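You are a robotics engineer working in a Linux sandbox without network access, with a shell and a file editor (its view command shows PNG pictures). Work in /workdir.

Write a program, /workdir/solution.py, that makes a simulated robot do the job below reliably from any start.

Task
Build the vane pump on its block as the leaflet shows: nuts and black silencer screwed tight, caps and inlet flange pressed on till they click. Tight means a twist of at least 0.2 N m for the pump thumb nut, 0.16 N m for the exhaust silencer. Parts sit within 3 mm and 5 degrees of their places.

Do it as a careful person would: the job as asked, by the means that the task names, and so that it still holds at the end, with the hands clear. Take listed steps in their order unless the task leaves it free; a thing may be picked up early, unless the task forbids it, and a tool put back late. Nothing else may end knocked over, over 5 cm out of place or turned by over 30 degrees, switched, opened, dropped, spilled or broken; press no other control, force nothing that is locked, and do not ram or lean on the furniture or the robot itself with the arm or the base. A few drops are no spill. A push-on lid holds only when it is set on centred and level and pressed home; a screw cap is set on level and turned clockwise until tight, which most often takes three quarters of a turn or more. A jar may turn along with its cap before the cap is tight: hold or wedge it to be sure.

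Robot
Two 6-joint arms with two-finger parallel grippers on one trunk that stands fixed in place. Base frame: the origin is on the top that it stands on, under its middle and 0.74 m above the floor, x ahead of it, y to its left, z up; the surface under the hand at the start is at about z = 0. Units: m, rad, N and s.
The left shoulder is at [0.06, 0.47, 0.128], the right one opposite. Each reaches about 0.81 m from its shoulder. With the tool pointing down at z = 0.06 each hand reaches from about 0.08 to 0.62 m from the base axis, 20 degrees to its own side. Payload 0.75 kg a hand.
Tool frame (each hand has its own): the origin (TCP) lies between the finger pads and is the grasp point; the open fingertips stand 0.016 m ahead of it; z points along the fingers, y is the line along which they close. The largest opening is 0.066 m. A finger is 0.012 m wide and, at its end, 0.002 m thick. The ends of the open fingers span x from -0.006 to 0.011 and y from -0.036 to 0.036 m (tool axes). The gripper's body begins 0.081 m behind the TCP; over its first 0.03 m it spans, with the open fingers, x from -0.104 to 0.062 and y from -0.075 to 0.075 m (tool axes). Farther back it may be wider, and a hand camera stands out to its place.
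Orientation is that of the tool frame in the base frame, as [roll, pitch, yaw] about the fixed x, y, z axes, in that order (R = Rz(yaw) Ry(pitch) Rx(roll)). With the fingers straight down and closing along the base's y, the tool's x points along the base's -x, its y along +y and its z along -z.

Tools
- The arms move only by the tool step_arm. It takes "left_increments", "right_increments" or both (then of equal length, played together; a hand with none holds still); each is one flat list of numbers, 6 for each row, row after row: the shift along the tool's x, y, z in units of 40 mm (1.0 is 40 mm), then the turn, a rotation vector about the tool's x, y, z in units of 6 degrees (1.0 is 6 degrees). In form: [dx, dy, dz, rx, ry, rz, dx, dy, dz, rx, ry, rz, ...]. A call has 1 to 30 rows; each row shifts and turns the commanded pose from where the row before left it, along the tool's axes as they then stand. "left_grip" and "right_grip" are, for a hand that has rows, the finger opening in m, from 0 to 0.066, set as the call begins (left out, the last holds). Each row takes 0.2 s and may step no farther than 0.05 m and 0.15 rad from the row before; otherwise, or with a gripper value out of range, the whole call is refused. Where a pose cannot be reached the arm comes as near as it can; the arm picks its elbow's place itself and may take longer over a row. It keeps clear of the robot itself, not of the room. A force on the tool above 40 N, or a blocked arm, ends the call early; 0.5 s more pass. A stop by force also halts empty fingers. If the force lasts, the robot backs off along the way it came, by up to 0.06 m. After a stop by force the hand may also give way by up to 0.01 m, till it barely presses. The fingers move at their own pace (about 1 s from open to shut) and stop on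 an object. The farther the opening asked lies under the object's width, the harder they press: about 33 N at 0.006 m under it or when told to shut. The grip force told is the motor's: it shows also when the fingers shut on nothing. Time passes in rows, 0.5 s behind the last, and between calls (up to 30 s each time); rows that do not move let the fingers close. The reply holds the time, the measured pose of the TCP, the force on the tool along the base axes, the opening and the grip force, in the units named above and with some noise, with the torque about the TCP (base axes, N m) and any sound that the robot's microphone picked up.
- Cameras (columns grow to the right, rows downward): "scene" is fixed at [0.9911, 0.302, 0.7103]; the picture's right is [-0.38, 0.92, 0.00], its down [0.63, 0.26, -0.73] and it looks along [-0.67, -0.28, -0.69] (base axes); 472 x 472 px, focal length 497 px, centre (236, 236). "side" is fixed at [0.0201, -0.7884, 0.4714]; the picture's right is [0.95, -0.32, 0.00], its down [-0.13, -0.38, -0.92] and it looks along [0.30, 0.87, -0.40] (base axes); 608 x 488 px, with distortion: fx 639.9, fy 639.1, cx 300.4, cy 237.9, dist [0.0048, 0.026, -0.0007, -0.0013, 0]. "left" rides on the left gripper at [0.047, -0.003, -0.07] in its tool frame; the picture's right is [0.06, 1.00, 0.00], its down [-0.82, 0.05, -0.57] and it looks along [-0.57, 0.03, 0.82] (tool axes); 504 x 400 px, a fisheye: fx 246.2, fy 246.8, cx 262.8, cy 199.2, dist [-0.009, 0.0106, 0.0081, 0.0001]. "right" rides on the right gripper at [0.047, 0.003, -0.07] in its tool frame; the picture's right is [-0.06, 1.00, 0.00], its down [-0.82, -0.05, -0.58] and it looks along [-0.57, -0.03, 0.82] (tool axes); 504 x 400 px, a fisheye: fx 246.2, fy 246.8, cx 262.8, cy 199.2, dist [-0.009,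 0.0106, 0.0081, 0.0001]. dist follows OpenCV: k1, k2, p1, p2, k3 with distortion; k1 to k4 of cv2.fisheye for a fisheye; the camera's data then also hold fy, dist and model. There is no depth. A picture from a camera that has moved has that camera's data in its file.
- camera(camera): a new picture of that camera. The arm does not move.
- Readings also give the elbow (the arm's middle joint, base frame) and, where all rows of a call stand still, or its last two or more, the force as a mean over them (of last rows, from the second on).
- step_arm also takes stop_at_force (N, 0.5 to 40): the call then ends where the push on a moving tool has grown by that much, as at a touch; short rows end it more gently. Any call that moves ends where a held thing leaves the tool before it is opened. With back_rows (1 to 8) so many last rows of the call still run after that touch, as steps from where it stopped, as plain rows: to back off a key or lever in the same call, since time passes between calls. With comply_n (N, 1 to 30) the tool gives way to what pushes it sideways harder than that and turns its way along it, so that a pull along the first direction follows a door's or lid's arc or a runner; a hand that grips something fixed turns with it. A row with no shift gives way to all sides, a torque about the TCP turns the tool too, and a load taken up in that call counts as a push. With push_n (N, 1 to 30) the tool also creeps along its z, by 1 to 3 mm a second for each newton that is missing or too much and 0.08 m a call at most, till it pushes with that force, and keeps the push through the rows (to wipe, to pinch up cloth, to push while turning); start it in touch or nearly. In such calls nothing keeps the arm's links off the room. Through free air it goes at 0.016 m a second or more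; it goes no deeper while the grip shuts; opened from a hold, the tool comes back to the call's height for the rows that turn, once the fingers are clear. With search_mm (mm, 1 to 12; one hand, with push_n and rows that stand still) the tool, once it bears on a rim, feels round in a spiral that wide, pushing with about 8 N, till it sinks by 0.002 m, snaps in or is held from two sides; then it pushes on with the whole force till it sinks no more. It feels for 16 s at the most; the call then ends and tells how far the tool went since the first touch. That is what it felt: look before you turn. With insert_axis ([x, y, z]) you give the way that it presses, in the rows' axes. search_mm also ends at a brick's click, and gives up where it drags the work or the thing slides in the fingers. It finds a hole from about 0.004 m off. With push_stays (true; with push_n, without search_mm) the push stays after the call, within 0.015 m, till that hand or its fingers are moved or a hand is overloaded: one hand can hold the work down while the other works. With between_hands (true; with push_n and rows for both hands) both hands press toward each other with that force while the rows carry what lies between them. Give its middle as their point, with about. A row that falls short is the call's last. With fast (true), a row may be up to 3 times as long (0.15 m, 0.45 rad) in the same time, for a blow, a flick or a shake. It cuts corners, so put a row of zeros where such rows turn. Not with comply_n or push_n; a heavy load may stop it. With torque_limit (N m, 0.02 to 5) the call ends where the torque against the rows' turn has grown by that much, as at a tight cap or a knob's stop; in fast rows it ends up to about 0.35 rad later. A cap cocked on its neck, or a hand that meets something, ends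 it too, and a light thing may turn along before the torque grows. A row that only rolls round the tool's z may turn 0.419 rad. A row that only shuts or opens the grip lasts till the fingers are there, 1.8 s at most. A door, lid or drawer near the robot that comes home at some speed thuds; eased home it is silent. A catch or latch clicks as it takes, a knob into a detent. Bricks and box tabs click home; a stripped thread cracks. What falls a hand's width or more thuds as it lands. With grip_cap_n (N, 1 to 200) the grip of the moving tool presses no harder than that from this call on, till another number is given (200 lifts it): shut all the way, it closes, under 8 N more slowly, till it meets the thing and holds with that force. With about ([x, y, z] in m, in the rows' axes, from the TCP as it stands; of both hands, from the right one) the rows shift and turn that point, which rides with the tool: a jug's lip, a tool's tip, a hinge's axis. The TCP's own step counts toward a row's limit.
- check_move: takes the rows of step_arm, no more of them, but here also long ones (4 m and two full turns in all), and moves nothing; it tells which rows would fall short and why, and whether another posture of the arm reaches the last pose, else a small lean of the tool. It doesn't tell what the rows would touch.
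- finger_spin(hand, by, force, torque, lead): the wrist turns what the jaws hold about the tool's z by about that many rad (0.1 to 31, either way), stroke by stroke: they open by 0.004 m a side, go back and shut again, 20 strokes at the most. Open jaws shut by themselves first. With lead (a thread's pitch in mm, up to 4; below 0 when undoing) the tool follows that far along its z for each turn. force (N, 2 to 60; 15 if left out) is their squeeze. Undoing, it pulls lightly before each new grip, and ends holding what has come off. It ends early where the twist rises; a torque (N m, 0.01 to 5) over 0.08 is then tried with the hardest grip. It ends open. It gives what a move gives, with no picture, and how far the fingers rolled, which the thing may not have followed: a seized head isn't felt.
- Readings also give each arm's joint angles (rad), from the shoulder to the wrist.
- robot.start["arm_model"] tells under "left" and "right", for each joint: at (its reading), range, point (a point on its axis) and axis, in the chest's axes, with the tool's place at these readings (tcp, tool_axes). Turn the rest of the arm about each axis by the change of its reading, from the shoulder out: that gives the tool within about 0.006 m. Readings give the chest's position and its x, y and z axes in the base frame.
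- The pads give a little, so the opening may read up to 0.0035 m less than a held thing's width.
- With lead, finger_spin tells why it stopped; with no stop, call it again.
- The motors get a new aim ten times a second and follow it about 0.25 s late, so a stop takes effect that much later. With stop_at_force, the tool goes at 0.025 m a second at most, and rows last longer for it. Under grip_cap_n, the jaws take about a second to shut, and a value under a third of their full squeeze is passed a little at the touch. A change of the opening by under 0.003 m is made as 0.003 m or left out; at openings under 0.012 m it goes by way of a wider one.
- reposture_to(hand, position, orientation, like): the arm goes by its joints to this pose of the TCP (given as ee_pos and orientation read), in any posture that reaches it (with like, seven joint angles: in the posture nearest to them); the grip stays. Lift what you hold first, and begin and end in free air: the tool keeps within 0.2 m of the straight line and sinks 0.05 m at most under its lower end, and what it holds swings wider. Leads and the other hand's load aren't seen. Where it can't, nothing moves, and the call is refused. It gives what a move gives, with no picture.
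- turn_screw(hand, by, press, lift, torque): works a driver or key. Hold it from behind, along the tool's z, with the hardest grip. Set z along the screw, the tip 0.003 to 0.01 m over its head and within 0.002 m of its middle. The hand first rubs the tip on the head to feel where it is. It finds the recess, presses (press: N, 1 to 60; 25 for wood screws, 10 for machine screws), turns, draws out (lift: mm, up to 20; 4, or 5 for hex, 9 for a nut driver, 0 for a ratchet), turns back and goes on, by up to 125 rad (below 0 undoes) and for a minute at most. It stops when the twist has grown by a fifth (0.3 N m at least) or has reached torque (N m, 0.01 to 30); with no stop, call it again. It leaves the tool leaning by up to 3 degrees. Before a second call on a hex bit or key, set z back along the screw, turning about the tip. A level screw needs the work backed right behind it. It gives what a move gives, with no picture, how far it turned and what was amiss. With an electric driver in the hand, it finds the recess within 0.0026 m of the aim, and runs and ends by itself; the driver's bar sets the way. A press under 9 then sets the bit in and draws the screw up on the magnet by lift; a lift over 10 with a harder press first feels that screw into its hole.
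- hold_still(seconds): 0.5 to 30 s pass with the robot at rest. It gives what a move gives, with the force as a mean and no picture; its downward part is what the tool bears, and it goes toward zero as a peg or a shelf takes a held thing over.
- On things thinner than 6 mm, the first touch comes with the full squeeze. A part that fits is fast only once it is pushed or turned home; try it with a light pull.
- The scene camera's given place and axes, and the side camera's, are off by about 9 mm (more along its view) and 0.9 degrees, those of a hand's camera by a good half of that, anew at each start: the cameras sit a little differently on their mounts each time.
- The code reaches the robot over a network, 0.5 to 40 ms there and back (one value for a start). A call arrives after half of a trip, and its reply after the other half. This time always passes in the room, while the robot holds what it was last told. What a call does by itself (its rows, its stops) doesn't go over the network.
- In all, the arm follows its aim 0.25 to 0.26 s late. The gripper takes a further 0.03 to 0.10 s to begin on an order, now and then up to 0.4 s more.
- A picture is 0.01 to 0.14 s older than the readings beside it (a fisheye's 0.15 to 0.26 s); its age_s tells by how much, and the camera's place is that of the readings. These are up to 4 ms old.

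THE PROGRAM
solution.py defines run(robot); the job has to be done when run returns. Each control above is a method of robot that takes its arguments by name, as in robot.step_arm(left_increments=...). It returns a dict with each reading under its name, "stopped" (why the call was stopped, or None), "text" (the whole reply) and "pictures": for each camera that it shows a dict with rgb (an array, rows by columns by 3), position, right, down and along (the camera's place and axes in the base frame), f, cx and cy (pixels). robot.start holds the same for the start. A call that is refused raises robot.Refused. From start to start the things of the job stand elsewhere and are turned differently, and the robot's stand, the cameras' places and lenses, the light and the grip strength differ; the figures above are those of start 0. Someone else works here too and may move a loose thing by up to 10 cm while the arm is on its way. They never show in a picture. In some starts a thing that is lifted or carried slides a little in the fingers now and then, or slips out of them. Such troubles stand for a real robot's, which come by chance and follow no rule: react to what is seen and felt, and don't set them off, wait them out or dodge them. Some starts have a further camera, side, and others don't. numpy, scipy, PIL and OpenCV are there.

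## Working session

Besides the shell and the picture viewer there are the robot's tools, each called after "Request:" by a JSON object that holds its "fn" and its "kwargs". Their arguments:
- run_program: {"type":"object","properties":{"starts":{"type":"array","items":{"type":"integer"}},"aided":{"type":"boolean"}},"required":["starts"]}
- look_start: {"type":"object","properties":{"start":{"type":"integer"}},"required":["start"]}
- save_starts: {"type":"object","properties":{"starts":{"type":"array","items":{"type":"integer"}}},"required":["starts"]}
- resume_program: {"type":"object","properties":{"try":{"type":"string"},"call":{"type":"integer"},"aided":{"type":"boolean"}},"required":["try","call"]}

Start 0 reads:
time_s: 0.0
left_ee_pos: [0.3314, 0.1254, 0.2639]
left_orientation: [3.131, -0.007, 3.14]
left_ft_force: [0.5, 0.9, -0.8]
left_torque: [0.01, -0.01, 0.01]
left_finger_gap: 0.066
left_finger_force: 0.0
left_joint angles: [0.904, 0.314, 0.0, 1.026, 0.0, 1.815, 0.901]
left_elbow: [0.1519, 0.353, 0.395]
right_ee_pos: [0.3275, -0.1352, 0.2645]
right_orientation: [-3.131, -0.007, -3.142]
right_ft_force: [-0.3, -0.4, -1.1]
right_torque: [0.04, -0.01, -0.02]
right_finger_gap: 0.066
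right_finger_force: 0.2
right_joint angles: [0.897, 0.271, 0.0, 1.089, 0.0, 1.794, 0.895]
right_elbow: [0.1459, -0.3621, 0.4011]
chest position: [-0.0, 0.0, 0.128]
chest axes: [[1.0, -0.0002, 0.0], [0.0002, 1.0, 0.0], [0.0, 0.0, 1.0]]
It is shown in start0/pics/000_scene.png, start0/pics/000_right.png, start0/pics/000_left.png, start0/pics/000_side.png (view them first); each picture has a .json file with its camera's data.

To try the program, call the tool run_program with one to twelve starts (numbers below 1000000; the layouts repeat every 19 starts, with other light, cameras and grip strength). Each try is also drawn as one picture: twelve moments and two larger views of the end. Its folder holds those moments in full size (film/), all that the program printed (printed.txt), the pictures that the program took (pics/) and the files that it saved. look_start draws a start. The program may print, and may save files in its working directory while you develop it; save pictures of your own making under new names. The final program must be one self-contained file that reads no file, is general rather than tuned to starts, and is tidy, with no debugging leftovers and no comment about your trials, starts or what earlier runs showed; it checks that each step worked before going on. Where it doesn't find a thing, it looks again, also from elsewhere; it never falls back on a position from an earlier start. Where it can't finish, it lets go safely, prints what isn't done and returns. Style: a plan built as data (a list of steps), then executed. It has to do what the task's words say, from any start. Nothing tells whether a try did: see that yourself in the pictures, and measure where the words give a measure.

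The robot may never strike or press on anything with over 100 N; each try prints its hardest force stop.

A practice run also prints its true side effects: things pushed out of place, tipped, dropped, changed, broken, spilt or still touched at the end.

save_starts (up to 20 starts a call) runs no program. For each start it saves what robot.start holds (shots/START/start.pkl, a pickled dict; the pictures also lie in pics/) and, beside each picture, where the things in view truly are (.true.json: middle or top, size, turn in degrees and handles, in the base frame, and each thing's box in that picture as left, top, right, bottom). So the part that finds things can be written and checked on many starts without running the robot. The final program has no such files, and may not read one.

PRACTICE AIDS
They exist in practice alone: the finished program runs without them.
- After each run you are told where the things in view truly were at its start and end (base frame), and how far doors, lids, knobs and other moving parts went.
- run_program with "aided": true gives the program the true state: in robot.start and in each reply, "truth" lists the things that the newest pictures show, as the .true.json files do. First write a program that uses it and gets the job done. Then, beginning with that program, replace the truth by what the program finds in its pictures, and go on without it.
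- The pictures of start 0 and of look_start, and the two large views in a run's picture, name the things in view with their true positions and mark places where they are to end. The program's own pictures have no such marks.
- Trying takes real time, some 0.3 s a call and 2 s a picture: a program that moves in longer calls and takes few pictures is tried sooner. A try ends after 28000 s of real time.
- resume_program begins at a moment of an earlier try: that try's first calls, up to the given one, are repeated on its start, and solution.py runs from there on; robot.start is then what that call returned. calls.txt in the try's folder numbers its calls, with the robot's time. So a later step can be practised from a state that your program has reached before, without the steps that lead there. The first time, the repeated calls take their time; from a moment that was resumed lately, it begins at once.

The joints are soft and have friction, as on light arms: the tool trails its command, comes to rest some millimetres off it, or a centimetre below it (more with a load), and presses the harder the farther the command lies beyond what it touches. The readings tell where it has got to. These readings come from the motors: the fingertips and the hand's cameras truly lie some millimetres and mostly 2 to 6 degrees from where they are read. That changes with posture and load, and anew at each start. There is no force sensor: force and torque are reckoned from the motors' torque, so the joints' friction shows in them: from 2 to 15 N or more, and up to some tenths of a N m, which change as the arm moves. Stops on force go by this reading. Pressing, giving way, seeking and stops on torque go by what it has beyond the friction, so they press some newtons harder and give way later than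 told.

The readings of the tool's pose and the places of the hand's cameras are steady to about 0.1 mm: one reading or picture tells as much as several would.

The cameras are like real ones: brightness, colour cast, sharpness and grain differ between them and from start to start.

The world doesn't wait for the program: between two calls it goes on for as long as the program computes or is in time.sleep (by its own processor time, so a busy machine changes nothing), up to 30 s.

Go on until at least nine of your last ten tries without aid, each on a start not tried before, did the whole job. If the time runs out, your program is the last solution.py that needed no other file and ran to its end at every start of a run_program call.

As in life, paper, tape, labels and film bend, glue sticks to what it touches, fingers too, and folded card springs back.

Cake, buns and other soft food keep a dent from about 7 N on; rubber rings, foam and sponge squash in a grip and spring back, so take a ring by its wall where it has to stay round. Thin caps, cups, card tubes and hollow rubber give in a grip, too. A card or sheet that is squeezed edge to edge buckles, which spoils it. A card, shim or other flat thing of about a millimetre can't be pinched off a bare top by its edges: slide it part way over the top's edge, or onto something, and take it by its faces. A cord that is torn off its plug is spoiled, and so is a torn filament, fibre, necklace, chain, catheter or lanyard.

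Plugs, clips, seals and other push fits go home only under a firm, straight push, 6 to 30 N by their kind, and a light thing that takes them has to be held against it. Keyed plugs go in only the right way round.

```bash
cd /workdir; ls -laR . | head -50; for f in start0/pics/*.json; do echo $f; cat $f; echo; done; nproc; free -g; python3 -c "import numpy, scipy, cv2, PIL; print(numpy.__version__, scipy.__version__, cv2.__version__, PIL.__version__)"; pip list 2>/dev/null
```

```text
.:
total 16
drwxr-xr-x  4 agent agent 4096 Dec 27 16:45 .
drwxr-xr-x 22 root  root  4096 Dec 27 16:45 ..
drwxr-xr-x  2 agent agent 4096 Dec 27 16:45 pics
drwxr-xr-x  3 agent agent 4096 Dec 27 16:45 start0

./pics:
total 8
drwxr-xr-x 2 agent agent 4096 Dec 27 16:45 .
drwxr-xr-x 4 agent agent 4096 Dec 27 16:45 ..

./start0:
total 12
drwxr-xr-x 3 agent agent 4096 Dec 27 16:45 .
drwxr-xr-x 4 agent agent 4096 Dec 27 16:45 ..
drwxr-xr-x 2 agent agent 4096 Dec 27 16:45 pics

./start0/pics:
total 1324
drwxr-xr-x 2 agent agent   4096 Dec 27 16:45 .
drwxr-xr-x 3 agent agent   4096 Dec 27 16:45 ..
-rw-r--r-- 1 agent agent    272 Jan  1  1970 000_left.json
-rw-r--r-- 1 agent agent 285966 Jan  1  1970 000_left.png
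-rw-r--r-- 1 agent agent    276 Jan  1  1970 000_right.json
-rw-r--r-- 1 agent agent 291462 Jan  1  1970 000_right.png
-rw-r--r-- 1 agent agent    195 Jan  1  1970 000_scene.json
-rw-r--r-- 1 agent agent 273275 Jan  1  1970 000_scene.png
-rw-r--r-- 1 agent agent    276 Jan  1  1970 000_side.json
-rw-r--r-- 1 agent agent 474705 Jan  1  1970 000_side.png
start0/pics/000_left.json
{"position": [0.2857, 0.1217, 0.3333], "right": [-0.0582, 0.9983, 0.0106], "down": [0.8207, 0.0418, 0.5698], "along": [0.5683, 0.0419, -0.8217], "f": 246.2, "cx": 262.8, "cy": 199.2, "fy": 246.8, "dist": [-0.009, 0.0106, 0.0081, 0.0001], "model": "fisheye", "age_s": 0.19}
start0/pics/000_right.json
{"position": [0.2793, -0.1314, 0.3351], "right": [0.0592, 0.9982, -0.0104], "down": [0.8202, -0.0427, 0.5706], "along": [0.5691, -0.0423, -0.8212], "f": 246.2, "cx": 262.8, "cy": 199.2, "fy": 246.8, "dist": [-0.009, 0.0106, 0.0081, 0.0001], "model": "fisheye", "age_s": 0.228}
start0/pics/000_scene.json
{"position": [0.9911, 0.302, 0.7103], "right": [-0.3832, 0.9237, 0.0], "down": [0.6336, 0.2629, -0.7276], "along": [-0.672, -0.2788, -0.686], "f": 496.8, "cx": 236.0, "cy": 236.0, "age_s": 0.099}
start0/pics/000_side.json
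{"position": [0.0201, -0.7884, 0.4714], "right": [0.9462, -0.3237, 0.0], "down": [-0.1285, -0.3757, -0.9178], "along": [0.2971, 0.8684, -0.397], "f": 639.9, "cx": 300.4, "cy": 237.9, "fy": 639.1, "dist": [0.0048, 0.026, -0.0007, -0.0013, 0], "model": "radial", "age_s": 0.078}
2
               total        used        free      shared  buff/cache   available
Mem:               3           0           3           0           0           3
Swap:              0           0           0
2.3.5 1.16.1 4.12.0 12.3.0
```

View /workdir/start0/pics/000_scene.png

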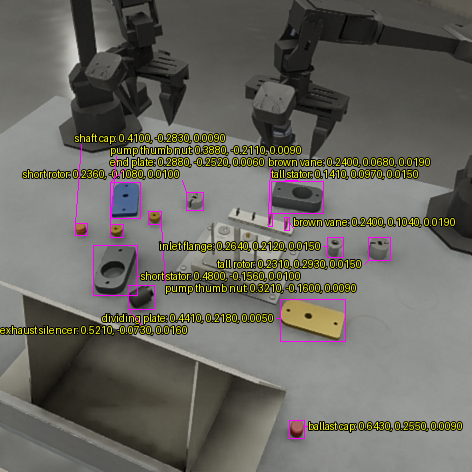

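View /workdir/start0/pics/000_right.png

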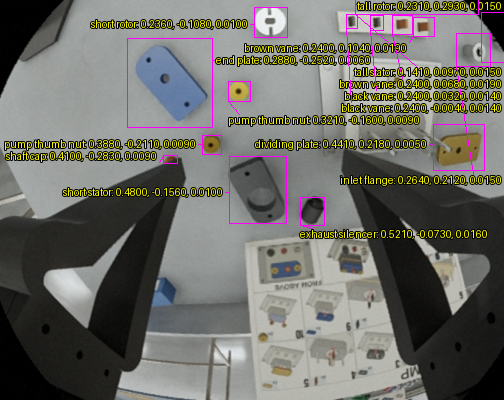

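View /workdir/start0/pics/000_left.png

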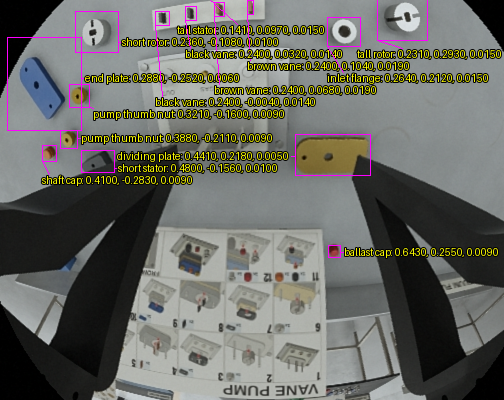

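View /workdir/start0/pics/000_side.png

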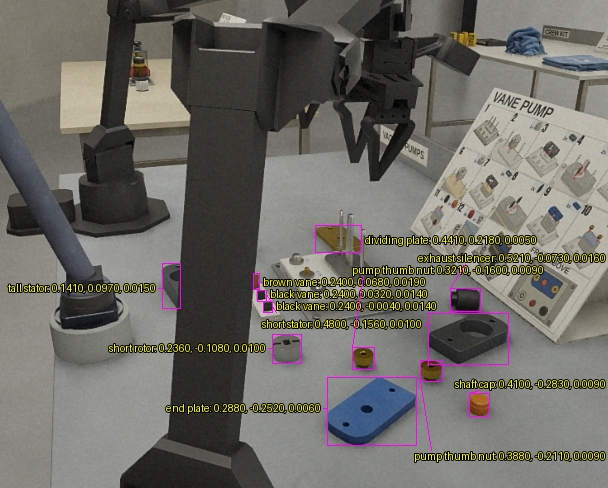

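Request:
{"fn": "save_starts", "kwargs": {"starts": [0,1,2,3,4,5,6,7,8,9,10,11,12,13,14,15,16,17,18]}}

```text
shots/0: start.pkl, pics/000_scene.true.json, pics/000_right.true.json, pics/000_left.true.json, pics/000_side.true.json
shots/1: start.pkl, pics/000_scene.true.json, pics/000_right.true.json, pics/000_left.true.json, pics/000_side.true.json
shots/2: start.pkl, pics/000_scene.true.json, pics/000_right.true.json, pics/000_left.true.json, pics/000_side.true.json
shots/3: start.pkl, pics/000_scene.true.json, pics/000_right.true.json, pics/000_left.true.json, pics/000_side.true.json
shots/4: start.pkl, pics/000_scene.true.json, pics/000_right.true.json, pics/000_left.true.json, pics/000_side.true.json
shots/5: start.pkl, pics/000_scene.true.json, pics/000_right.true.json, pics/000_left.true.json, pics/000_side.true.json
shots/6: start.pkl, pics/000_scene.true.json, pics/000_right.true.json, pics/000_left.true.json, pics/000_side.true.json
shots/7: start.pkl, pics/000_scene.true.json, pics/000_right.true.json, pics/000_left.true.json, pics/000_side.true.json
shots/8: start.pkl, pics/000_scene.true.json, pics/000_right.true.json, pics/000_left.true.json, pics/000_side.true.json
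shots/9: start.pkl, pics/000_scene.true.json, pics/000_right.true.json, pics/000_left.true.json, pics/000_side.true.json
shots/10: start.pkl, pics/000_scene.true.json, pics/000_right.true.json, pics/000_left.true.json, pics/000_side.true.json
shots/11: start.pkl, pics/000_scene.true.json, pics/000_right.true.json, pics/000_left.true.json, pics/000_side.true.json
shots/12: start.pkl, pics/000_scene.true.json, pics/000_right.true.json, pics/000_left.true.json, pics/000_side.true.json
shots/13: start.pkl, pics/000_scene.true.json, pics/000_right.true.json, pics/000_left.true.json, pics/000_side.true.json
shots/14: start.pkl, pics/000_scene.true.json, pics/000_right.true.json, pics/000_left.true.json, pics/000_side.true.json
shots/15: start.pkl, pics/000_scene.true.json, pics/000_right.true.json, pics/000_left.true.json, pics/000_side.true.json
shots/16: start.pkl, pics/000_scene.true.json, pics/000_right.true.json, pics/000_left.true.json, pics/000_side.true.json
shots/17: start.pkl, pics/000_scene.true.json, pics/000_right.true.json, pics/000_left.true.json, pics/000_side.true.json
shots/18: start.pkl, pics/000_scene.true.json, pics/000_right.true.json, pics/000_left.true.json, pics/000_side.true.json
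```

```bash
cd /workdir; ls -la shots/0 shots/0/pics; cat shots/0/pics/000_scene.true.json; echo; cat shots/0/pics/000_left.true.json; python3 -c "
import pickle
d=pickle.load(open('shots/0/start.pkl','rb'))
for k,v in d.items():
    if k=='pictures':
        for c,p in v.items(): print(c,{a:(b if a!='rgb' else b.shape) for a,b in p.items()})
    else: print(k, v)
"
```

```text
shots/0:
total 2724
drwxr-xr-x  3 agent agent    4096 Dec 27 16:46 .
drwxr-xr-x 21 agent agent    4096 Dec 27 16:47 ..
drwxr-xr-x  2 agent agent    4096 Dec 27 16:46 pics
-rw-r--r--  1 agent agent 2773416 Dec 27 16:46 start.pkl

shots/0/pics:
total 1284
drwxr-xr-x 2 agent agent   4096 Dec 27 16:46 .
drwxr-xr-x 3 agent agent   4096 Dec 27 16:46 ..
-rw-r--r-- 1 agent agent    272 Jan  1  1970 000_left.json
-rw-r--r-- 1 agent agent 265786 Jan  1  1970 000_left.png
-rw-r--r-- 1 agent agent   2700 Jan  1  1970 000_left.true.json
-rw-r--r-- 1 agent agent    276 Jan  1  1970 000_right.json
-rw-r--r-- 1 agent agent 272930 Jan  1  1970 000_right.png
-rw-r--r-- 1 agent agent   2712 Jan  1  1970 000_right.true.json
-rw-r--r-- 1 agent agent    195 Jan  1  1970 000_scene.json
-rw-r--r-- 1 agent agent 255764 Jan  1  1970 000_scene.png
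-rw-r--r-- 1 agent agent   2698 Jan  1  1970 000_scene.true.json
-rw-r--r-- 1 agent agent    276 Jan  1  1970 000_side.json
-rw-r--r-- 1 agent agent 474816 Jan  1  1970 000_side.png
-rw-r--r-- 1 agent agent   2643 Jan  1  1970 000_side.true.json
{"time_s": 0.0, "things": [{"name": "tall rotor", "centre": [0.231, 0.293, 0.015], "size": [0.036, 0.036, 0.03], "yaw": -158.0, "tilt": 0, "foot_top_z": [0.0, 0.03], "box": [368, 237, 390, 260]}, {"name": "tall stator", "centre": [0.141, 0.097, 0.015], "size": [0.108, 0.056, 0.03], "yaw": -82.0, "tilt": 0, "foot_top_z": [0.0, 0.03], "box": [271, 181, 323, 213]}, {"name": "dividing plate", "centre": [0.441, 0.218, 0.005], "size": [0.108, 0.056, 0.01], "yaw": 93.0, "tilt": 0, "foot_top_z": [0.0, 0.01], "box": [280, 299, 345, 341]}, {"name": "short rotor", "centre": [0.236, -0.108, 0.01], "size": [0.036, 0.036, 0.02], "yaw": -94.0, "tilt": 0, "foot_top_z": [0.0, 0.02], "box": [186, 192, 203, 210]}, {"name": "short stator", "centre": [0.48, -0.156, 0.01], "size": [0.108, 0.056, 0.02], "yaw": -164.0, "tilt": 0, "foot_top_z": [0.0, 0.02], "box": [93, 245, 137, 295]}, {"name": "end plate", "centre": [0.288, -0.252, 0.006], "size": [0.108, 0.056, 0.012], "yaw": 28.0, "tilt": 0, "foot_top_z": [0.0, 0.012], "box": [110, 182, 140, 218]}, {"name": "brown vane", "centre": [0.24, 0.104, 0.019], "size": [0.004, 0.013, 0.029], "yaw": -90.0, "tilt": 0, "foot_top_z": [0.004, 0.033], "box": [284, 217, 289, 230]}, {"name": "brown vane", "centre": [0.24, 0.068, 0.019], "size": [0.004, 0.013, 0.029], "yaw": -90.0, "tilt": 0, "foot_top_z": [0.004, 0.033], "box": [268, 213, 272, 226]}, {"name": "black vane", "centre": [0.24, 0.032, 0.014], "size": [0.004, 0.013, 0.019], "yaw": -90.0, "tilt": 0, "foot_top_z": [0.004, 0.023]}, {"name": "black vane", "centre":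 [0.24, -0.004, 0.014], "size": [0.004, 0.013, 0.019], "yaw": -90.0, "tilt": 0, "foot_top_z": [0.004, 0.023]}, {"name": "pump thumb nut", "centre": [0.388, -0.211, 0.009], "size": [0.026, 0.026, 0.018], "yaw": -166.0, "tilt": 0, "foot_top_z": [0.0, 0.018], "box": [110, 224, 123, 237]}, {"name": "pump thumb nut", "centre": [0.321, -0.16, 0.009], "size": [0.026, 0.026, 0.018], "yaw": -79.0, "tilt": 0, "foot_top_z": [0.0, 0.018], "box": [148, 211, 161, 224]}, {"name": "shaft cap", "centre": [0.41, -0.283, 0.009], "size": [0.022, 0.022, 0.017], "yaw": -96.0, "tilt": 0, "foot_top_z": [0.0, 0.017], "box": [75, 223, 87, 235]}, {"name": "inlet flange", "centre": [0.264, 0.212, 0.015], "size": [0.03, 0.03, 0.03], "yaw": 2.0, "tilt": 0, "foot_top_z": [0.0, 0.03], "box": [327, 237, 343, 257]}, {"name": "ballast cap", "centre": [0.643, 0.255, 0.009], "size": [0.02, 0.02, 0.018], "yaw": 42.0, "tilt": 0, "foot_top_z": [0.0, 0.018], "box": [289, 420, 304, 438]}, {"name": "exhaust silencer", "centre": [0.521, -0.073, 0.016], "size": [0.032, 0.032, 0.04], "yaw": 153.0, "tilt": 90, "foot_top_z": [0.0, 0.032], "box": [128, 285, 154, 309]}]}
{"time_s": 0.0, "things": [{"name": "tall rotor", "centre": [0.231, 0.293, 0.015], "size": [0.036, 0.036, 0.03], "yaw": -158.0, "tilt": 0, "foot_top_z": [0.0, 0.03], "box": [377, -5, 427, 40]}, {"name": "tall stator", "centre": [0.141, 0.097, 0.015], "size": [0.108, 0.056, 0.03], "yaw": -82.0, "tilt": 0, "foot_top_z": [0.0, 0.03], "box": [177, -87, 298, -30]}, {"name": "dividing plate", "centre": [0.441, 0.218, 0.005], "size": [0.108, 0.056, 0.01], "yaw": 93.0, "tilt": 0, "foot_top_z": [0.0, 0.01], "box": [295, 134, 370, 175]}, {"name": "short rotor", "centre": [0.236, -0.108, 0.01], "size": [0.036, 0.036, 0.02], "yaw": -94.0, "tilt": 0, "foot_top_z": [0.0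, 0.02], "box": [75, 11, 118, 52]}, {"name": "short stator", "centre": [0.48, -0.156, 0.01], "size": [0.108, 0.056, 0.02], "yaw": -164.0, "tilt": 0, "foot_top_z": [0.0, 0.02], "box": [81, 150, 114, 172]}, {"name": "end plate", "centre": [0.288, -0.252, 0.006], "size": [0.108, 0.056, 0.012], "yaw": 28.0, "tilt": 0, "foot_top_z": [0.0, 0.012], "box": [7, 37, 81, 130]}, {"name": "brown vane", "centre": [0.24, 0.104, 0.019], "size": [0.004, 0.013, 0.029], "yaw": -90.0, "tilt": 0, "foot_top_z": [0.004, 0.033], "box": [247, 0, 253, 14]}, {"name": "brown vane", "centre": [0.24, 0.068, 0.019], "size": [0.004, 0.013, 0.029], "yaw": -90.0, "tilt": 0, "foot_top_z": [0.004, 0.033], "box": [214, 2, 224, 16]}, {"name": "black vane", "centre": [0.24, 0.032, 0.014], "size": [0.004, 0.013, 0.019], "yaw": -90.0, "tilt": 0, "foot_top_z": [0.004, 0.023], "box": [185, 6, 196, 20]}, {"name": "black vane", "centre": [0.24, -0.004, 0.014], "size": [0.004, 0.013, 0.019], "yaw": -90.0, "tilt": 0, "foot_top_z": [0.004, 0.023], "box": [155, 11, 169, 25]}, {"name": "pump thumb nut", "centre": [0.388, -0.211, 0.009], "size": [0.026, 0.026, 0.018], "yaw": -166.0, "tilt": 0, "foot_top_z": [0.0, 0.018], "box": [60, 130, 77, 148]}, {"name": "pump thumb nut", "centre": [0.321, -0.16, 0.009], "size": [0.026, 0.026, 0.018], "yaw": -79.0, "tilt": 0, "foot_top_z": [0.0, 0.018], "box": [69, 84, 89, 107]}, {"name": "shaft cap", "centre": [0.41, -0.283, 0.009], "size": [0.022, 0.022, 0.017], "yaw": -96.0, "tilt": 0, "foot_top_z": [0.0, 0.017], "box": [42, 145, 56, 161]}, {"name": "inlet flange", "centre": [0.264, 0.212, 0.015], "size": [0.03, 0.03, 0.03], "yaw": 2.0, "tilt": 0, "foot_top_z": [0.0, 0.03], "box": [327, 17, 360, 46]}, {"name": "ballast cap", "centre": [0.643, 0.255, 0.009], "size": [0.02, 0.02, 0.018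], "yaw": 42.0, "tilt": 0, "foot_top_z": [0.0, 0.018], "box": [328, 245, 340, 257]}, {"name": "exhaust silencer", "centre": [0.521, -0.073, 0.016], "size": [0.032, 0.032, 0.04], "yaw": 153.0, "tilt": 90, "foot_top_z": [0.0, 0.032]}]}stopped None
text time_s: 0.0
left_ee_pos: [0.3314, 0.1254, 0.2639]
left_orientation: [3.131, -0.007, 3.14]
left_ft_force: [0.5, 0.9, -0.8]
left_torque: [0.01, -0.01, 0.01]
left_finger_gap: 0.066
left_finger_force: 0.0
left_joint angles: [0.904, 0.314, 0.0, 1.026, 0.0, 1.815, 0.901]
left_elbow: [0.1519, 0.353, 0.395]
right_ee_pos: [0.3275, -0.1352, 0.2645]
right_orientation: [-3.131, -0.007, -3.142]
right_ft_force: [-0.3, -0.4, -1.1]
right_torque: [0.04, -0.01, -0.02]
right_finger_gap: 0.066
right_finger_force: 0.2
right_joint angles: [0.897, 0.271, 0.0, 1.089, 0.0, 1.794, 0.895]
right_elbow: [0.1459, -0.3621, 0.4011]
chest position: [-0.0, 0.0, 0.128]
chest axes: [[1.0, -0.0002, 0.0], [0.0002, 1.0, 0.0], [0.0, 0.0, 1.0]]
time_s 0.0
left_ee_pos [0.3314, 0.1254, 0.2639]
left_orientation [3.131, -0.007, 3.14]
left_ft_force [0.5, 0.9, -0.8]
left_torque [0.01, -0.01, 0.01]
left_finger_gap 0.066
left_finger_force 0.0
left_joint angles [0.904, 0.314, 0.0, 1.026, 0.0, 1.815, 0.901]
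left_elbow [0.1519, 0.353, 0.395]
right_ee_pos [0.3275, -0.1352, 0.2645]
right_orientation [-3.131, -0.007, -3.142]
right_ft_force [-0.3, -0.4, -1.1]
right_torque [0.04, -0.01, -0.02]
right_finger_gap 0.066
right_finger_force 0.2
right_joint angles [0.897, 0.271, 0.0, 1.089, 0.0, 1.794, 0.895]
right_elbow [0.1459, -0.3621, 0.4011]
chest position [-0.0, 0.0, 0.128]
chest axes [[1.0, -0.0002, 0.0], [0.0002, 1.0, 0.0], [0.0, 0.0, 1.0]]
scene {'position': array([0.9911, 0.302 , 0.7103]), 'right': array([-0.3832,  0.9237,  0.    ]), 'down': array([ 0.6336,  0.2629, -0.7276]), 'along': array([-0.672 , -0.2788, -0.686 ]), 'f': 496.8, 'cx': 236.0, 'cy': 236.0, 'age_s': 0.099, 'rgb': (472, 472, 3)}
right {'position': array([ 0.2793, -0.1314,  0.3351]), 'right': array([ 0.0592,  0.9982, -0.0104]), 'down': array([ 0.8202, -0.0427,  0.5706]), 'along': array([ 0.5691, -0.0423, -0.8212]), 'f': 246.2, 'cx': 262.8, 'cy': 199.2, 'fy': 246.8, 'dist': array([-0.009 ,  0.0106,  0.0081,  0.0001]), 'model': 'fisheye', 'age_s': 0.228, 'rgb': (400, 504, 3)}
left {'position': array([0.2857, 0.1217, 0.3333]), 'right': array([-0.0582,  0.9983,  0.0106]), 'down': array([0.8207, 0.0418, 0.5698]), 'along': array([ 0.5683,  0.0419, -0.8217]), 'f': 246.2, 'cx': 262.8, 'cy': 199.2, 'fy': 246.8, 'dist': array([-0.009 ,  0.0106,  0.0081,  0.0001]), 'model': 'fisheye', 'age_s': 0.19, 'rgb': (400, 504, 3)}
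side {'position': array([ 0.0201, -0.7884,  0.4714]), 'right': array([ 0.9462, -0.3237,  0.    ]), 'down': array([-0.1285, -0.3757, -0.9178]), 'along': array([ 0.2971,  0.8684, -0.397 ]), 'f': 639.9, 'cx': 300.4, 'cy': 237.9, 'fy': 639.1, 'dist': array([ 0.0048,  0.026 , -0.0007, -0.0013,  0.    ]), 'model': 'radial', 'age_s': 0.078, 'rgb': (488, 608, 3)}
arm_model {'left': {'at': [0.90356, 0.31346, 0.0, 1.0266, 0.00035, 1.81497, 0.90146], 'range': [[-3.05433, 3.05433], [-1.81514, 1.22173], [0.0, 0.0], [0.03491, 3.10669], [-3.05433, 3.05433], [-1.8326, 2.19911], [-3.05433, 3.05433]], 'point': [[0.06, 0.47, -0.048], [0.06, 0.47, 0.0], [0.06, 0.47, 0.0], [0.1523, 0.3528, 0.2671], [0.2728, 0.1999, 0.3128], [0.333, 0.1234, 0.3356], [0.3321, 0.1245, 0.2309]], 'axis': [[0.0, 0.0, -1.0], [0.7855, 0.6188, 0.0], [0.0, 0.0, 0.0], [0.7855, 0.6188, 0.0], [-0.6024, 0.7647, -0.2286], [0.7856, 0.6188, -0.0004], [0.0086, -0.0104, 0.9999]], 'slides': [False, False, False, False, False, False, False], 'tcp': [0.3314, 0.1255, 0.1359], 'tool_axes': [[-1.0, 0.0014, 0.0078], [0.0015, 0.9999, 0.0104], [-0.0078, 0.0104, -0.9999]]}, 'right': {'at': [0.89675, 0.27105, 0.0, 1.08839, -0.00017, 1.79472, 0.895], 'range': [[-3.05433, 3.05433], [-1.81514, 1.22173], [0.0, 0.0], [0.03491, 3.10669], [-3.05433, 3.05433], [-1.8326, 2.19911], [-3.05433, 3.05433]], 'point': [[0.06, -0.47, -0.048], [0.06, -0.47, 0.0], [0.06, -0.47, 0.0], [0.146, -0.3624, 0.2731], [0.268, -0.2096, 0.3151], [0.329, -0.1333, 0.3361], [0.3282, -0.1343, 0.2313]], 'axis': [[0.0, 0.0, 1.0], [-0.7813, 0.6242, 0.0], [0.0, 0.0, 0.0], [-0.7813, 0.6242, 0.0], [0.6103, 0.7639, 0.2097], [-0.7812, 0.6242, -0.0002], [-0.0077, -0.01, -0.9999]], 'slides': [False, False, False, False, False, False, False], 'tcp': [0.3276, -0.1353, 0.1363], 'tool_axes':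 [[-1.0, -0.0007, 0.0069], [-0.0008, 1.0, -0.01], [-0.0069, -0.01, -0.9999]]}}
```

```bash
cd /workdir; mkdir -p dev v; cat > dev/mont.py <<'E'
import sys, cv2, numpy as np
def mont(ims, cols, scale=1.0, labels=None):
    ims=[cv2.imread(i) if isinstance(i,str) else i for i in ims]
    ims=[cv2.resize(i,None,fx=scale,fy=scale,interpolation=cv2.INTER_CUBIC if scale>1 else cv2.INTER_AREA) for i in ims]
    h=max(i.shape[0] for i in ims); w=max(i.shape[1] for i in ims)
    rows=(len(ims)+cols-1)//cols
    out=np.zeros((rows*h,cols*w,3),np.uint8)
    for k,i in enumerate(ims):
        if i.ndim==2: i=cv2.cvtColor(i,cv2.COLOR_GRAY2BGR)
        i=i.copy()
        if labels: cv2.putText(i,str(labels[k]),(3,14),0,0.5,(0,255,255),1)
        out[k//cols*h:k//cols*h+i.shape[0],k%cols*w:k%cols*w+i.shape[1]]=i
    return out
if __name__=='__main__':
    o,cols,sc=sys.argv[1],int(sys.argv[2]),float(sys.argv[3])
    f=sys.argv[4:]
    cv2.imwrite(o,mont(f,cols,sc,[x[-28:] for x in f]))
E
python3 dev/mont.py v/a.png 4 1 $(for i in 0 1 2 3 4 5 6 7 8 9 10 11; do echo shots/$i/pics/000_scene.png; done)
python3 dev/mont.py v/b.png 4 1 $(for i in 12 13 14 15 16 17 18; do echo shots/$i/pics/000_scene.png; done)
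python3 - <<'E'
import json,glob
for s in range(19):
    seen={}
    for f in glob.glob(f'/workdir/shots/{s}/pics/*.true.json'):
        for t in json.load(open(f))['things']:
            seen[(t['name'],tuple(t['centre']))]=t
    print('start',s)
    print('  ','; '.join(f"{t['name']} {t['centre'][0]:.3f},{t['centre'][1]:.3f} y{t['yaw']:.0f}"+(f" T{t['tilt']}" if t['tilt'] else '') for k,t in sorted(seen.items())))
E
```

```text
start 0
   ballast cap 0.643,0.255 y42; black vane 0.240,-0.004 y-90; black vane 0.240,0.032 y-90; brown vane 0.240,0.068 y-90; brown vane 0.240,0.104 y-90; dividing plate 0.441,0.218 y93; end plate 0.288,-0.252 y28; exhaust silencer 0.521,-0.073 y153 T90; inlet flange 0.264,0.212 y2; pump thumb nut 0.321,-0.160 y-79; pump thumb nut 0.388,-0.211 y-166; shaft cap 0.410,-0.283 y-96; short rotor 0.236,-0.108 y-94; short stator 0.480,-0.156 y-164; tall rotor 0.231,0.293 y-158; tall stator 0.141,0.097 y-82
start 1
   ballast cap 0.322,0.470 y139; black vane 0.190,-0.004 y-90; black vane 0.190,0.032 y-90; brown vane 0.190,0.068 y-90; brown vane 0.190,0.104 y-90; dividing plate 0.389,0.310 y138; end plate 0.255,-0.117 y79; exhaust silencer 0.457,-0.077 y-127 T90; inlet flange 0.457,0.112 y-90; pump thumb nut 0.264,0.191 y-91; pump thumb nut 0.272,-0.227 y-166; shaft cap 0.085,-0.063 y145; short rotor 0.184,-0.291 y-118; short stator 0.418,-0.181 y-123; tall rotor 0.338,0.205 y-25; tall stator 0.153,0.325 y48
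start 2
   ballast cap 0.530,0.326 y-80; black vane 0.240,-0.004 y-90; black vane 0.240,0.032 y-90; brown vane 0.240,0.068 y-90; brown vane 0.240,0.104 y-90; dividing plate 0.351,0.360 y127; end plate 0.192,-0.268 y17; exhaust silencer 0.458,-0.103 y122 T90; inlet flange 0.408,0.254 y-82; pump thumb nut 0.395,-0.273 y98; pump thumb nut 0.438,-0.366 y-109; shaft cap 0.342,-0.162 y133; short rotor 0.177,-0.001 y116; short stator 0.247,-0.143 y172; tall rotor 0.199,0.229 y97; tall stator 0.480,0.061 y73
start 3
   ballast cap 0.357,0.349 y-145; black vane 0.140,-0.004 y-90; black vane 0.140,0.032 y-90; brown vane 0.140,0.068 y-90; brown vane 0.140,0.104 y-90; dividing plate 0.316,0.224 y-87; end plate 0.158,-0.164 y17; exhaust silencer 0.391,0.067 y178 T90; inlet flange 0.500,0.322 y78; pump thumb nut 0.307,-0.312 y92; pump thumb nut 0.381,0.143 y-89; shaft cap 0.331,-0.165 y-169; short rotor 0.290,-0.113 y-161; short stator 0.128,-0.290 y-147; tall rotor 0.387,-0.050 y57; tall stator 0.188,0.248 y98
start 4
   ballast cap 0.116,0.236 y150; black vane 0.190,0.046 y-90; black vane 0.190,0.082 y-90; brown vane 0.190,0.118 y-90; brown vane 0.190,0.154 y-90; dividing plate 0.501,0.431 y-137; end plate 0.506,-0.215 y-65; exhaust silencer 0.262,0.264 y44 T90; inlet flange 0.330,0.284 y-82; pump thumb nut 0.288,-0.064 y72; pump thumb nut 0.448,0.258 y104; shaft cap 0.395,-0.214 y-124; short rotor 0.114,-0.020 y-89; short stator 0.307,-0.176 y-72; tall rotor 0.341,0.439 y65; tall stator 0.059,0.146 y145
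start 5
   ballast cap 0.316,-0.148 y23; black vane 0.140,-0.054 y-90; black vane 0.140,-0.018 y-90; brown vane 0.140,0.018 y-90; brown vane 0.140,0.054 y-90; dividing plate 0.383,0.378 y-37; end plate 0.413,-0.385 y-33; exhaust silencer 0.411,-0.167 y81 T90; inlet flange 0.168,0.130 y170; pump thumb nut 0.275,0.138 y71; pump thumb nut 0.566,-0.164 y-97; shaft cap 0.141,-0.107 y24; short rotor 0.392,0.028 y-84; short stator 0.159,-0.240 y39; tall rotor 0.061,0.122 y58; tall stator 0.082,0.266 y26
start 6
   ballast cap 0.228,0.099 y38; black vane 0.190,-0.004 y-90; black vane 0.190,0.032 y-90; brown vane 0.190,0.068 y-90; brown vane 0.190,0.104 y-90; dividing plate 0.329,0.271 y-113; end plate 0.123,-0.175 y51; exhaust silencer 0.334,0.424 y-99 T90; inlet flange 0.472,0.167 y-124; pump thumb nut 0.282,-0.241 y-122; pump thumb nut 0.370,-0.121 y90; shaft cap 0.441,-0.245 y-29; short rotor 0.298,-0.132 y119; short stator 0.113,0.038 y106; tall rotor 0.505,0.303 y-35; tall stator 0.163,0.299 y162
start 7
   ballast cap 0.107,0.080 y138; black vane 0.240,-0.004 y-90; black vane 0.240,0.032 y-90; brown vane 0.240,0.068 y-90; brown vane 0.240,0.104 y-90; dividing plate 0.263,0.209 y-105; end plate 0.495,-0.182 y-79; exhaust silencer 0.460,0.360 y-25 T90; inlet flange 0.432,0.285 y-106; pump thumb nut 0.309,-0.064 y-109; pump thumb nut 0.337,-0.125 y-97; shaft cap 0.419,0.191 y170; short rotor 0.352,-0.311 y164; short stator 0.174,-0.233 y2; tall rotor 0.252,-0.106 y23; tall stator 0.214,0.329 y-10
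start 8
   ballast cap 0.281,0.249 y-171; black vane 0.240,-0.004 y-90; black vane 0.240,0.032 y-90; brown vane 0.240,0.068 y-90; brown vane 0.240,0.104 y-90; dividing plate 0.408,0.345 y58; end plate 0.428,-0.225 y107; exhaust silencer 0.502,0.217 y49 T90; inlet flange 0.382,0.241 y-49; pump thumb nut 0.504,-0.149 y134; pump thumb nut 0.508,-0.004 y-135; shaft cap 0.425,-0.115 y68; short rotor 0.241,-0.283 y-71; short stator 0.302,-0.136 y-68; tall rotor 0.159,0.133 y172; tall stator 0.180,0.353 y22
start 9
   ballast cap 0.083,-0.013 y-153; black vane 0.240,-0.104 y-90; black vane 0.240,-0.068 y-90; brown vane 0.240,-0.032 y-90; brown vane 0.240,0.004 y-90; dividing plate 0.417,0.247 y95; end plate 0.273,-0.304 y29; exhaust silencer 0.503,-0.033 y-155 T90; inlet flange 0.465,0.090 y-138; pump thumb nut 0.422,-0.183 y62; pump thumb nut 0.556,-0.370 y178; shaft cap 0.166,-0.066 y111; short rotor 0.223,-0.197 y82; short stator 0.300,-0.416 y-158; tall rotor 0.389,0.095 y-93; tall stator 0.241,0.212 y32
start 10
   ballast cap 0.441,-0.093 y150; black vane 0.190,-0.154 y-90; black vane 0.190,-0.118 y-90; brown vane 0.190,-0.082 y-90; brown vane 0.190,-0.046 y-90; dividing plate 0.310,0.180 y-36; end plate 0.420,-0.317 y-118; exhaust silencer 0.266,0.046 y100 T90; inlet flange 0.260,0.077 y90; pump thumb nut 0.339,-0.481 y49; pump thumb nut 0.436,-0.193 y-150; shaft cap 0.447,-0.028 y155; short rotor 0.102,-0.282 y-114; short stator 0.227,-0.384 y93; tall rotor 0.518,0.284 y57; tall stator 0.156,0.145 y119
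start 11
   ballast cap 0.326,0.103 y-141; black vane 0.240,-0.104 y-90; black vane 0.240,-0.068 y-90; brown vane 0.240,-0.032 y-90; brown vane 0.240,0.004 y-90; dividing plate 0.450,0.233 y-90; end plate 0.434,-0.253 y180; exhaust silencer 0.165,0.030 y-124 T90; inlet flange 0.337,0.254 y114; pump thumb nut 0.304,-0.308 y135; pump thumb nut 0.481,-0.013 y138; shaft cap 0.406,-0.489 y116; short rotor 0.519,-0.137 y-47; short stator 0.211,-0.382 y100; tall rotor 0.077,-0.203 y140; tall stator 0.169,0.248 y2
start 12
   ballast cap 0.099,0.209 y-15; black vane 0.140,0.046 y-90; black vane 0.140,0.082 y-90; brown vane 0.140,0.118 y-90; brown vane 0.140,0.154 y-90; dividing plate 0.485,0.464 y-89; end plate 0.269,-0.113 y80; exhaust silencer 0.253,0.368 y161 T90; inlet flange 0.394,0.166 y-128; pump thumb nut 0.146,-0.055 y-75; pump thumb nut 0.387,-0.006 y-120; shaft cap 0.348,-0.069 y93; short rotor 0.264,0.226 y-67; short stator 0.426,-0.234 y150; tall rotor 0.331,0.254 y-161; tall stator 0.150,0.324 y48
start 13
   ballast cap 0.067,0.095 y-36; black vane 0.190,-0.054 y-90; black vane 0.190,-0.018 y-90; brown vane 0.190,0.018 y-90; brown vane 0.190,0.054 y-90; dividing plate 0.209,0.327 y165; end plate 0.300,-0.221 y-82; exhaust silencer 0.446,-0.080 y158 T90; inlet flange 0.398,0.168 y30; pump thumb nut 0.080,-0.166 y-30; pump thumb nut 0.470,-0.144 y164; shaft cap 0.194,-0.255 y153; short rotor 0.374,-0.363 y0; short stator 0.479,-0.305 y84; tall rotor 0.107,-0.009 y123; tall stator 0.253,0.204 y77
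start 14
   ballast cap 0.399,0.342 y-103; black vane 0.090,-0.054 y-90; black vane 0.090,-0.018 y-90; brown vane 0.090,0.018 y-90; brown vane 0.090,0.054 y-90; dividing plate 0.237,0.328 y75; end plate 0.158,-0.247 y-2; exhaust silencer 0.329,-0.152 y32 T90; inlet flange 0.336,0.050 y-46; pump thumb nut 0.195,-0.365 y96; pump thumb nut 0.325,-0.233 y-97; shaft cap 0.383,-0.280 y-30; short rotor 0.330,-0.029 y-118; short stator 0.021,-0.131 y-3; tall rotor 0.182,0.197 y-130; tall stator 0.019,0.214 y81
start 15
   ballast cap 0.260,0.106 y-80; black vane 0.240,-0.104 y-90; black vane 0.240,-0.068 y-90; brown vane 0.240,-0.032 y-90; brown vane 0.240,0.004 y-90; dividing plate 0.445,0.327 y94; end plate 0.333,-0.264 y-134; exhaust silencer 0.187,0.065 y-162 T90; inlet flange 0.481,0.238 y-13; pump thumb nut 0.439,-0.403 y67; pump thumb nut 0.468,-0.321 y86; shaft cap 0.472,-0.097 y97; short rotor 0.199,-0.284 y36; short stator 0.297,-0.390 y163; tall rotor 0.178,0.258 y104; tall stator 0.364,0.149 y-72
start 16
   ballast cap 0.391,0.178 y153; black vane 0.190,-0.004 y-90; black vane 0.190,0.032 y-90; brown vane 0.190,0.068 y-90; brown vane 0.190,0.104 y-90; dividing plate 0.356,0.453 y67; end plate 0.294,-0.214 y172; exhaust silencer 0.123,0.050 y152 T90; inlet flange 0.396,0.284 y-7; pump thumb nut 0.355,0.231 y80; pump thumb nut 0.440,0.176 y47; shaft cap 0.403,-0.097 y-116; short rotor 0.446,-0.322 y10; short stator 0.277,-0.348 y175; tall rotor 0.223,0.382 y163; tall stator 0.217,0.202 y170
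start 17
   ballast cap 0.226,0.205 y91; black vane 0.240,-0.004 y-90; black vane 0.240,0.032 y-90; brown vane 0.240,0.068 y-90; brown vane 0.240,0.104 y-90; dividing plate 0.091,0.167 y-139; end plate 0.473,-0.346 y-35; exhaust silencer 0.518,-0.027 y-153 T90; inlet flange 0.424,0.418 y95; pump thumb nut 0.435,-0.261 y-72; pump thumb nut 0.503,0.122 y31; shaft cap 0.592,-0.212 y-168; short rotor 0.353,-0.207 y50; short stator 0.220,-0.193 y113; tall rotor 0.457,0.031 y177; tall stator 0.227,0.392 y155
start 18
   ballast cap 0.121,0.156 y-145; black vane 0.140,-0.004 y-90; black vane 0.140,0.032 y-90; brown vane 0.140,0.068 y-90; brown vane 0.140,0.104 y-90; dividing plate -0.002,0.167 y-121; end plate 0.391,-0.326 y140; exhaust silencer 0.391,0.100 y148 T90; inlet flange 0.263,0.243 y100; pump thumb nut 0.242,-0.152 y-34; pump thumb nut 0.410,-0.038 y2; shaft cap 0.196,-0.165 y83; short rotor 0.073,-0.070 y130; short stator 0.112,-0.277 y-69; tall rotor 0.372,0.188 y94; tall stator 0.181,0.246 y94
```

View /workdir/v/a.png

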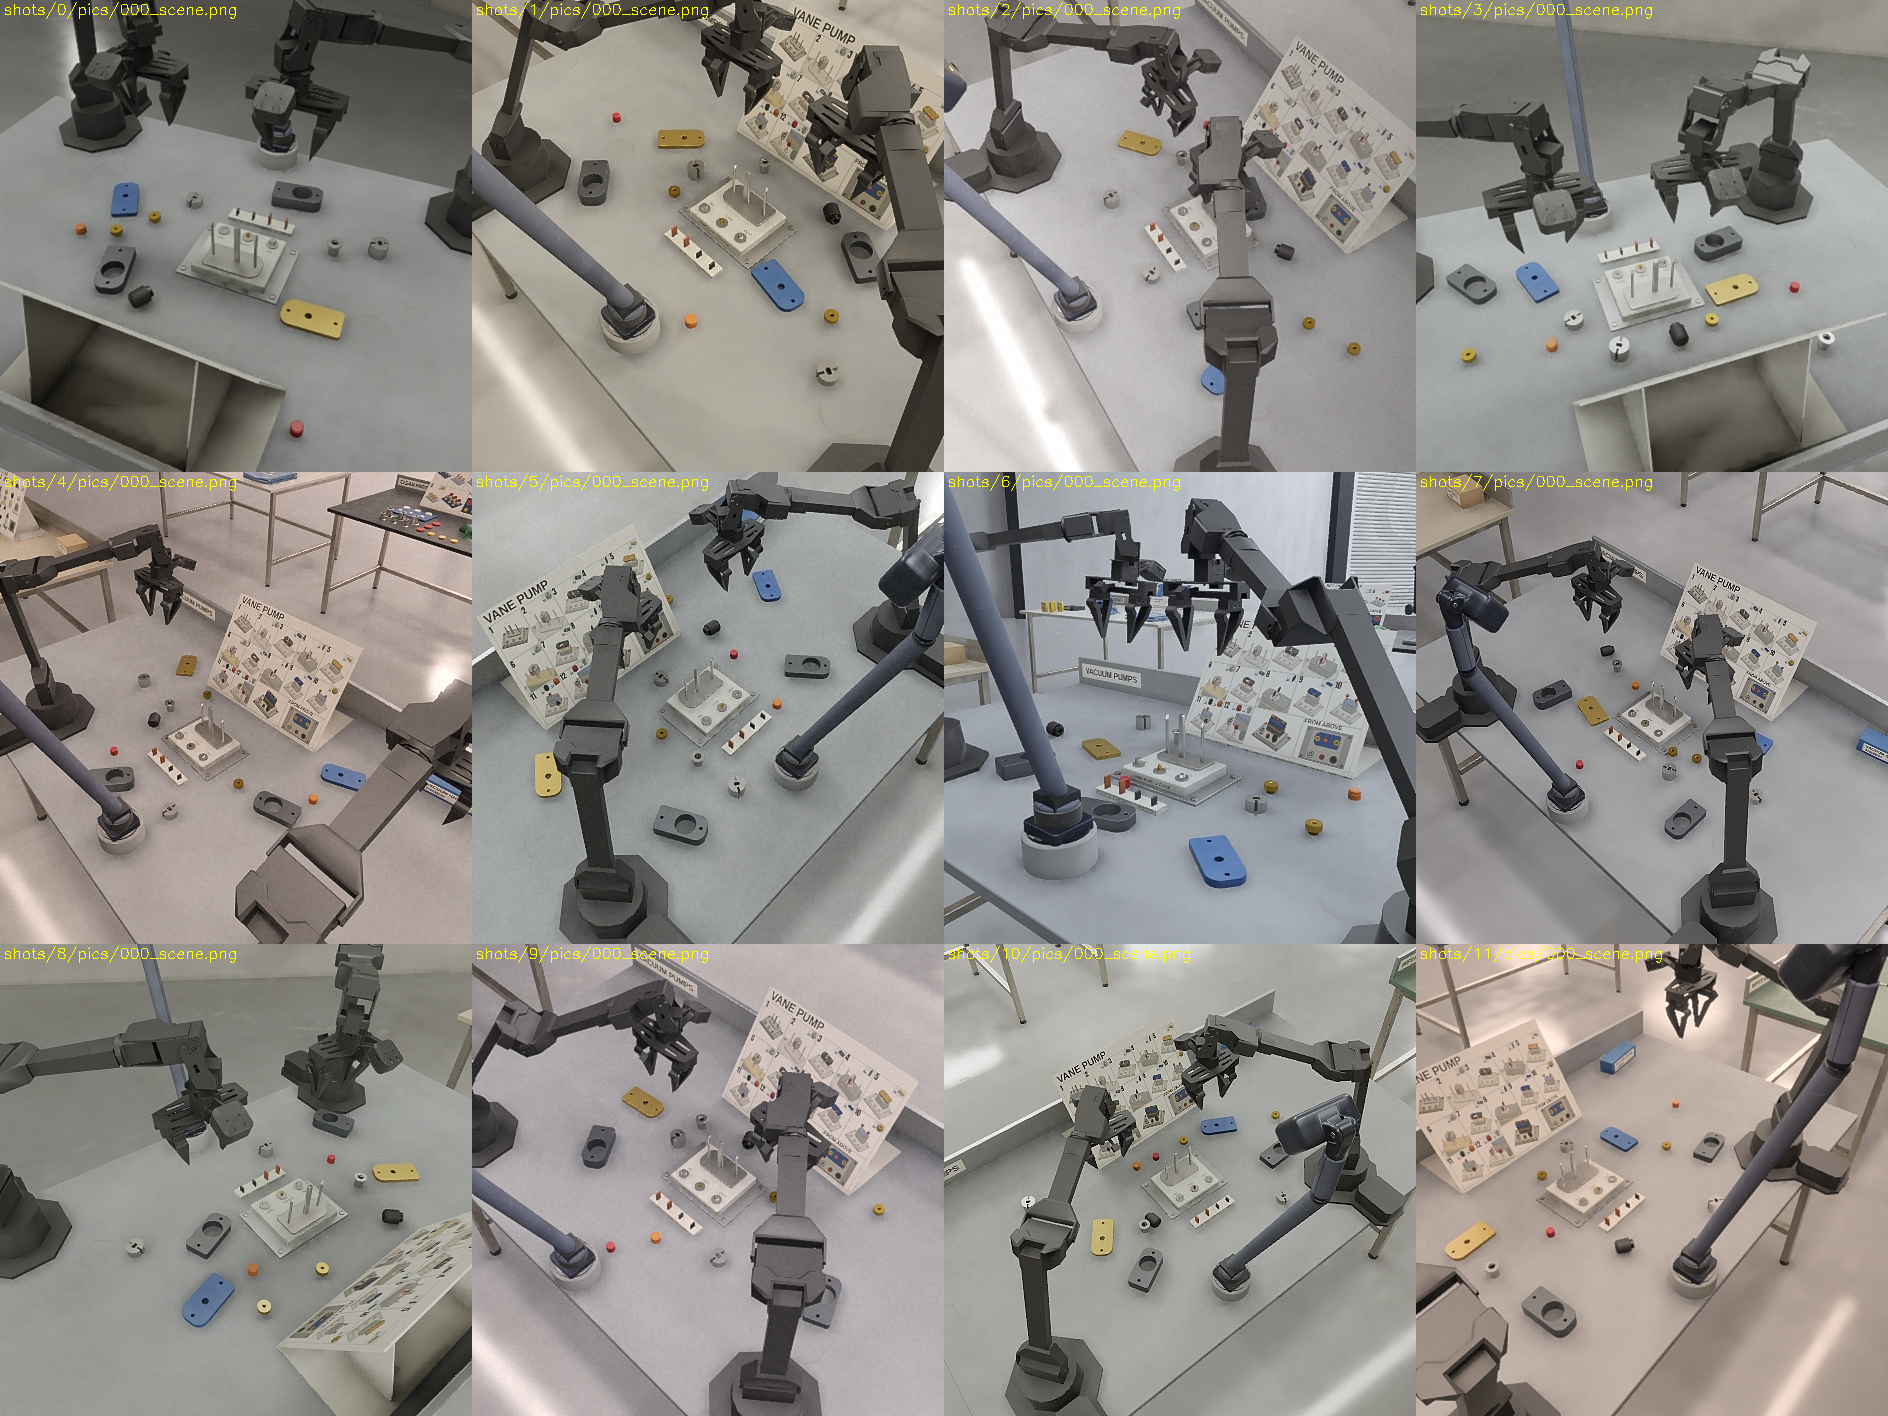

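```bash
cd /workdir; python3 - <<'E'
import cv2,sys
sys.path.insert(0,'dev')
from mont import mont
a=cv2.imread('shots/0/pics/000_left.png'); a=cv2.rotate(a,cv2.ROTATE_180)
b=cv2.imread('shots/0/pics/000_right.png'); b=cv2.rotate(b,cv2.ROTATE_180)
cv2.imwrite('v/a.png',mont([a,b],2,1.9))
E
python3 dev/mont.py v/b.png 3 1 $(for i in 1 2 3 4 5 6 7 8 9; do ls shots/$i/pics/000_side.png; done); ls shots/*/pics/000_side.png | wc -l
```

```text
19
```

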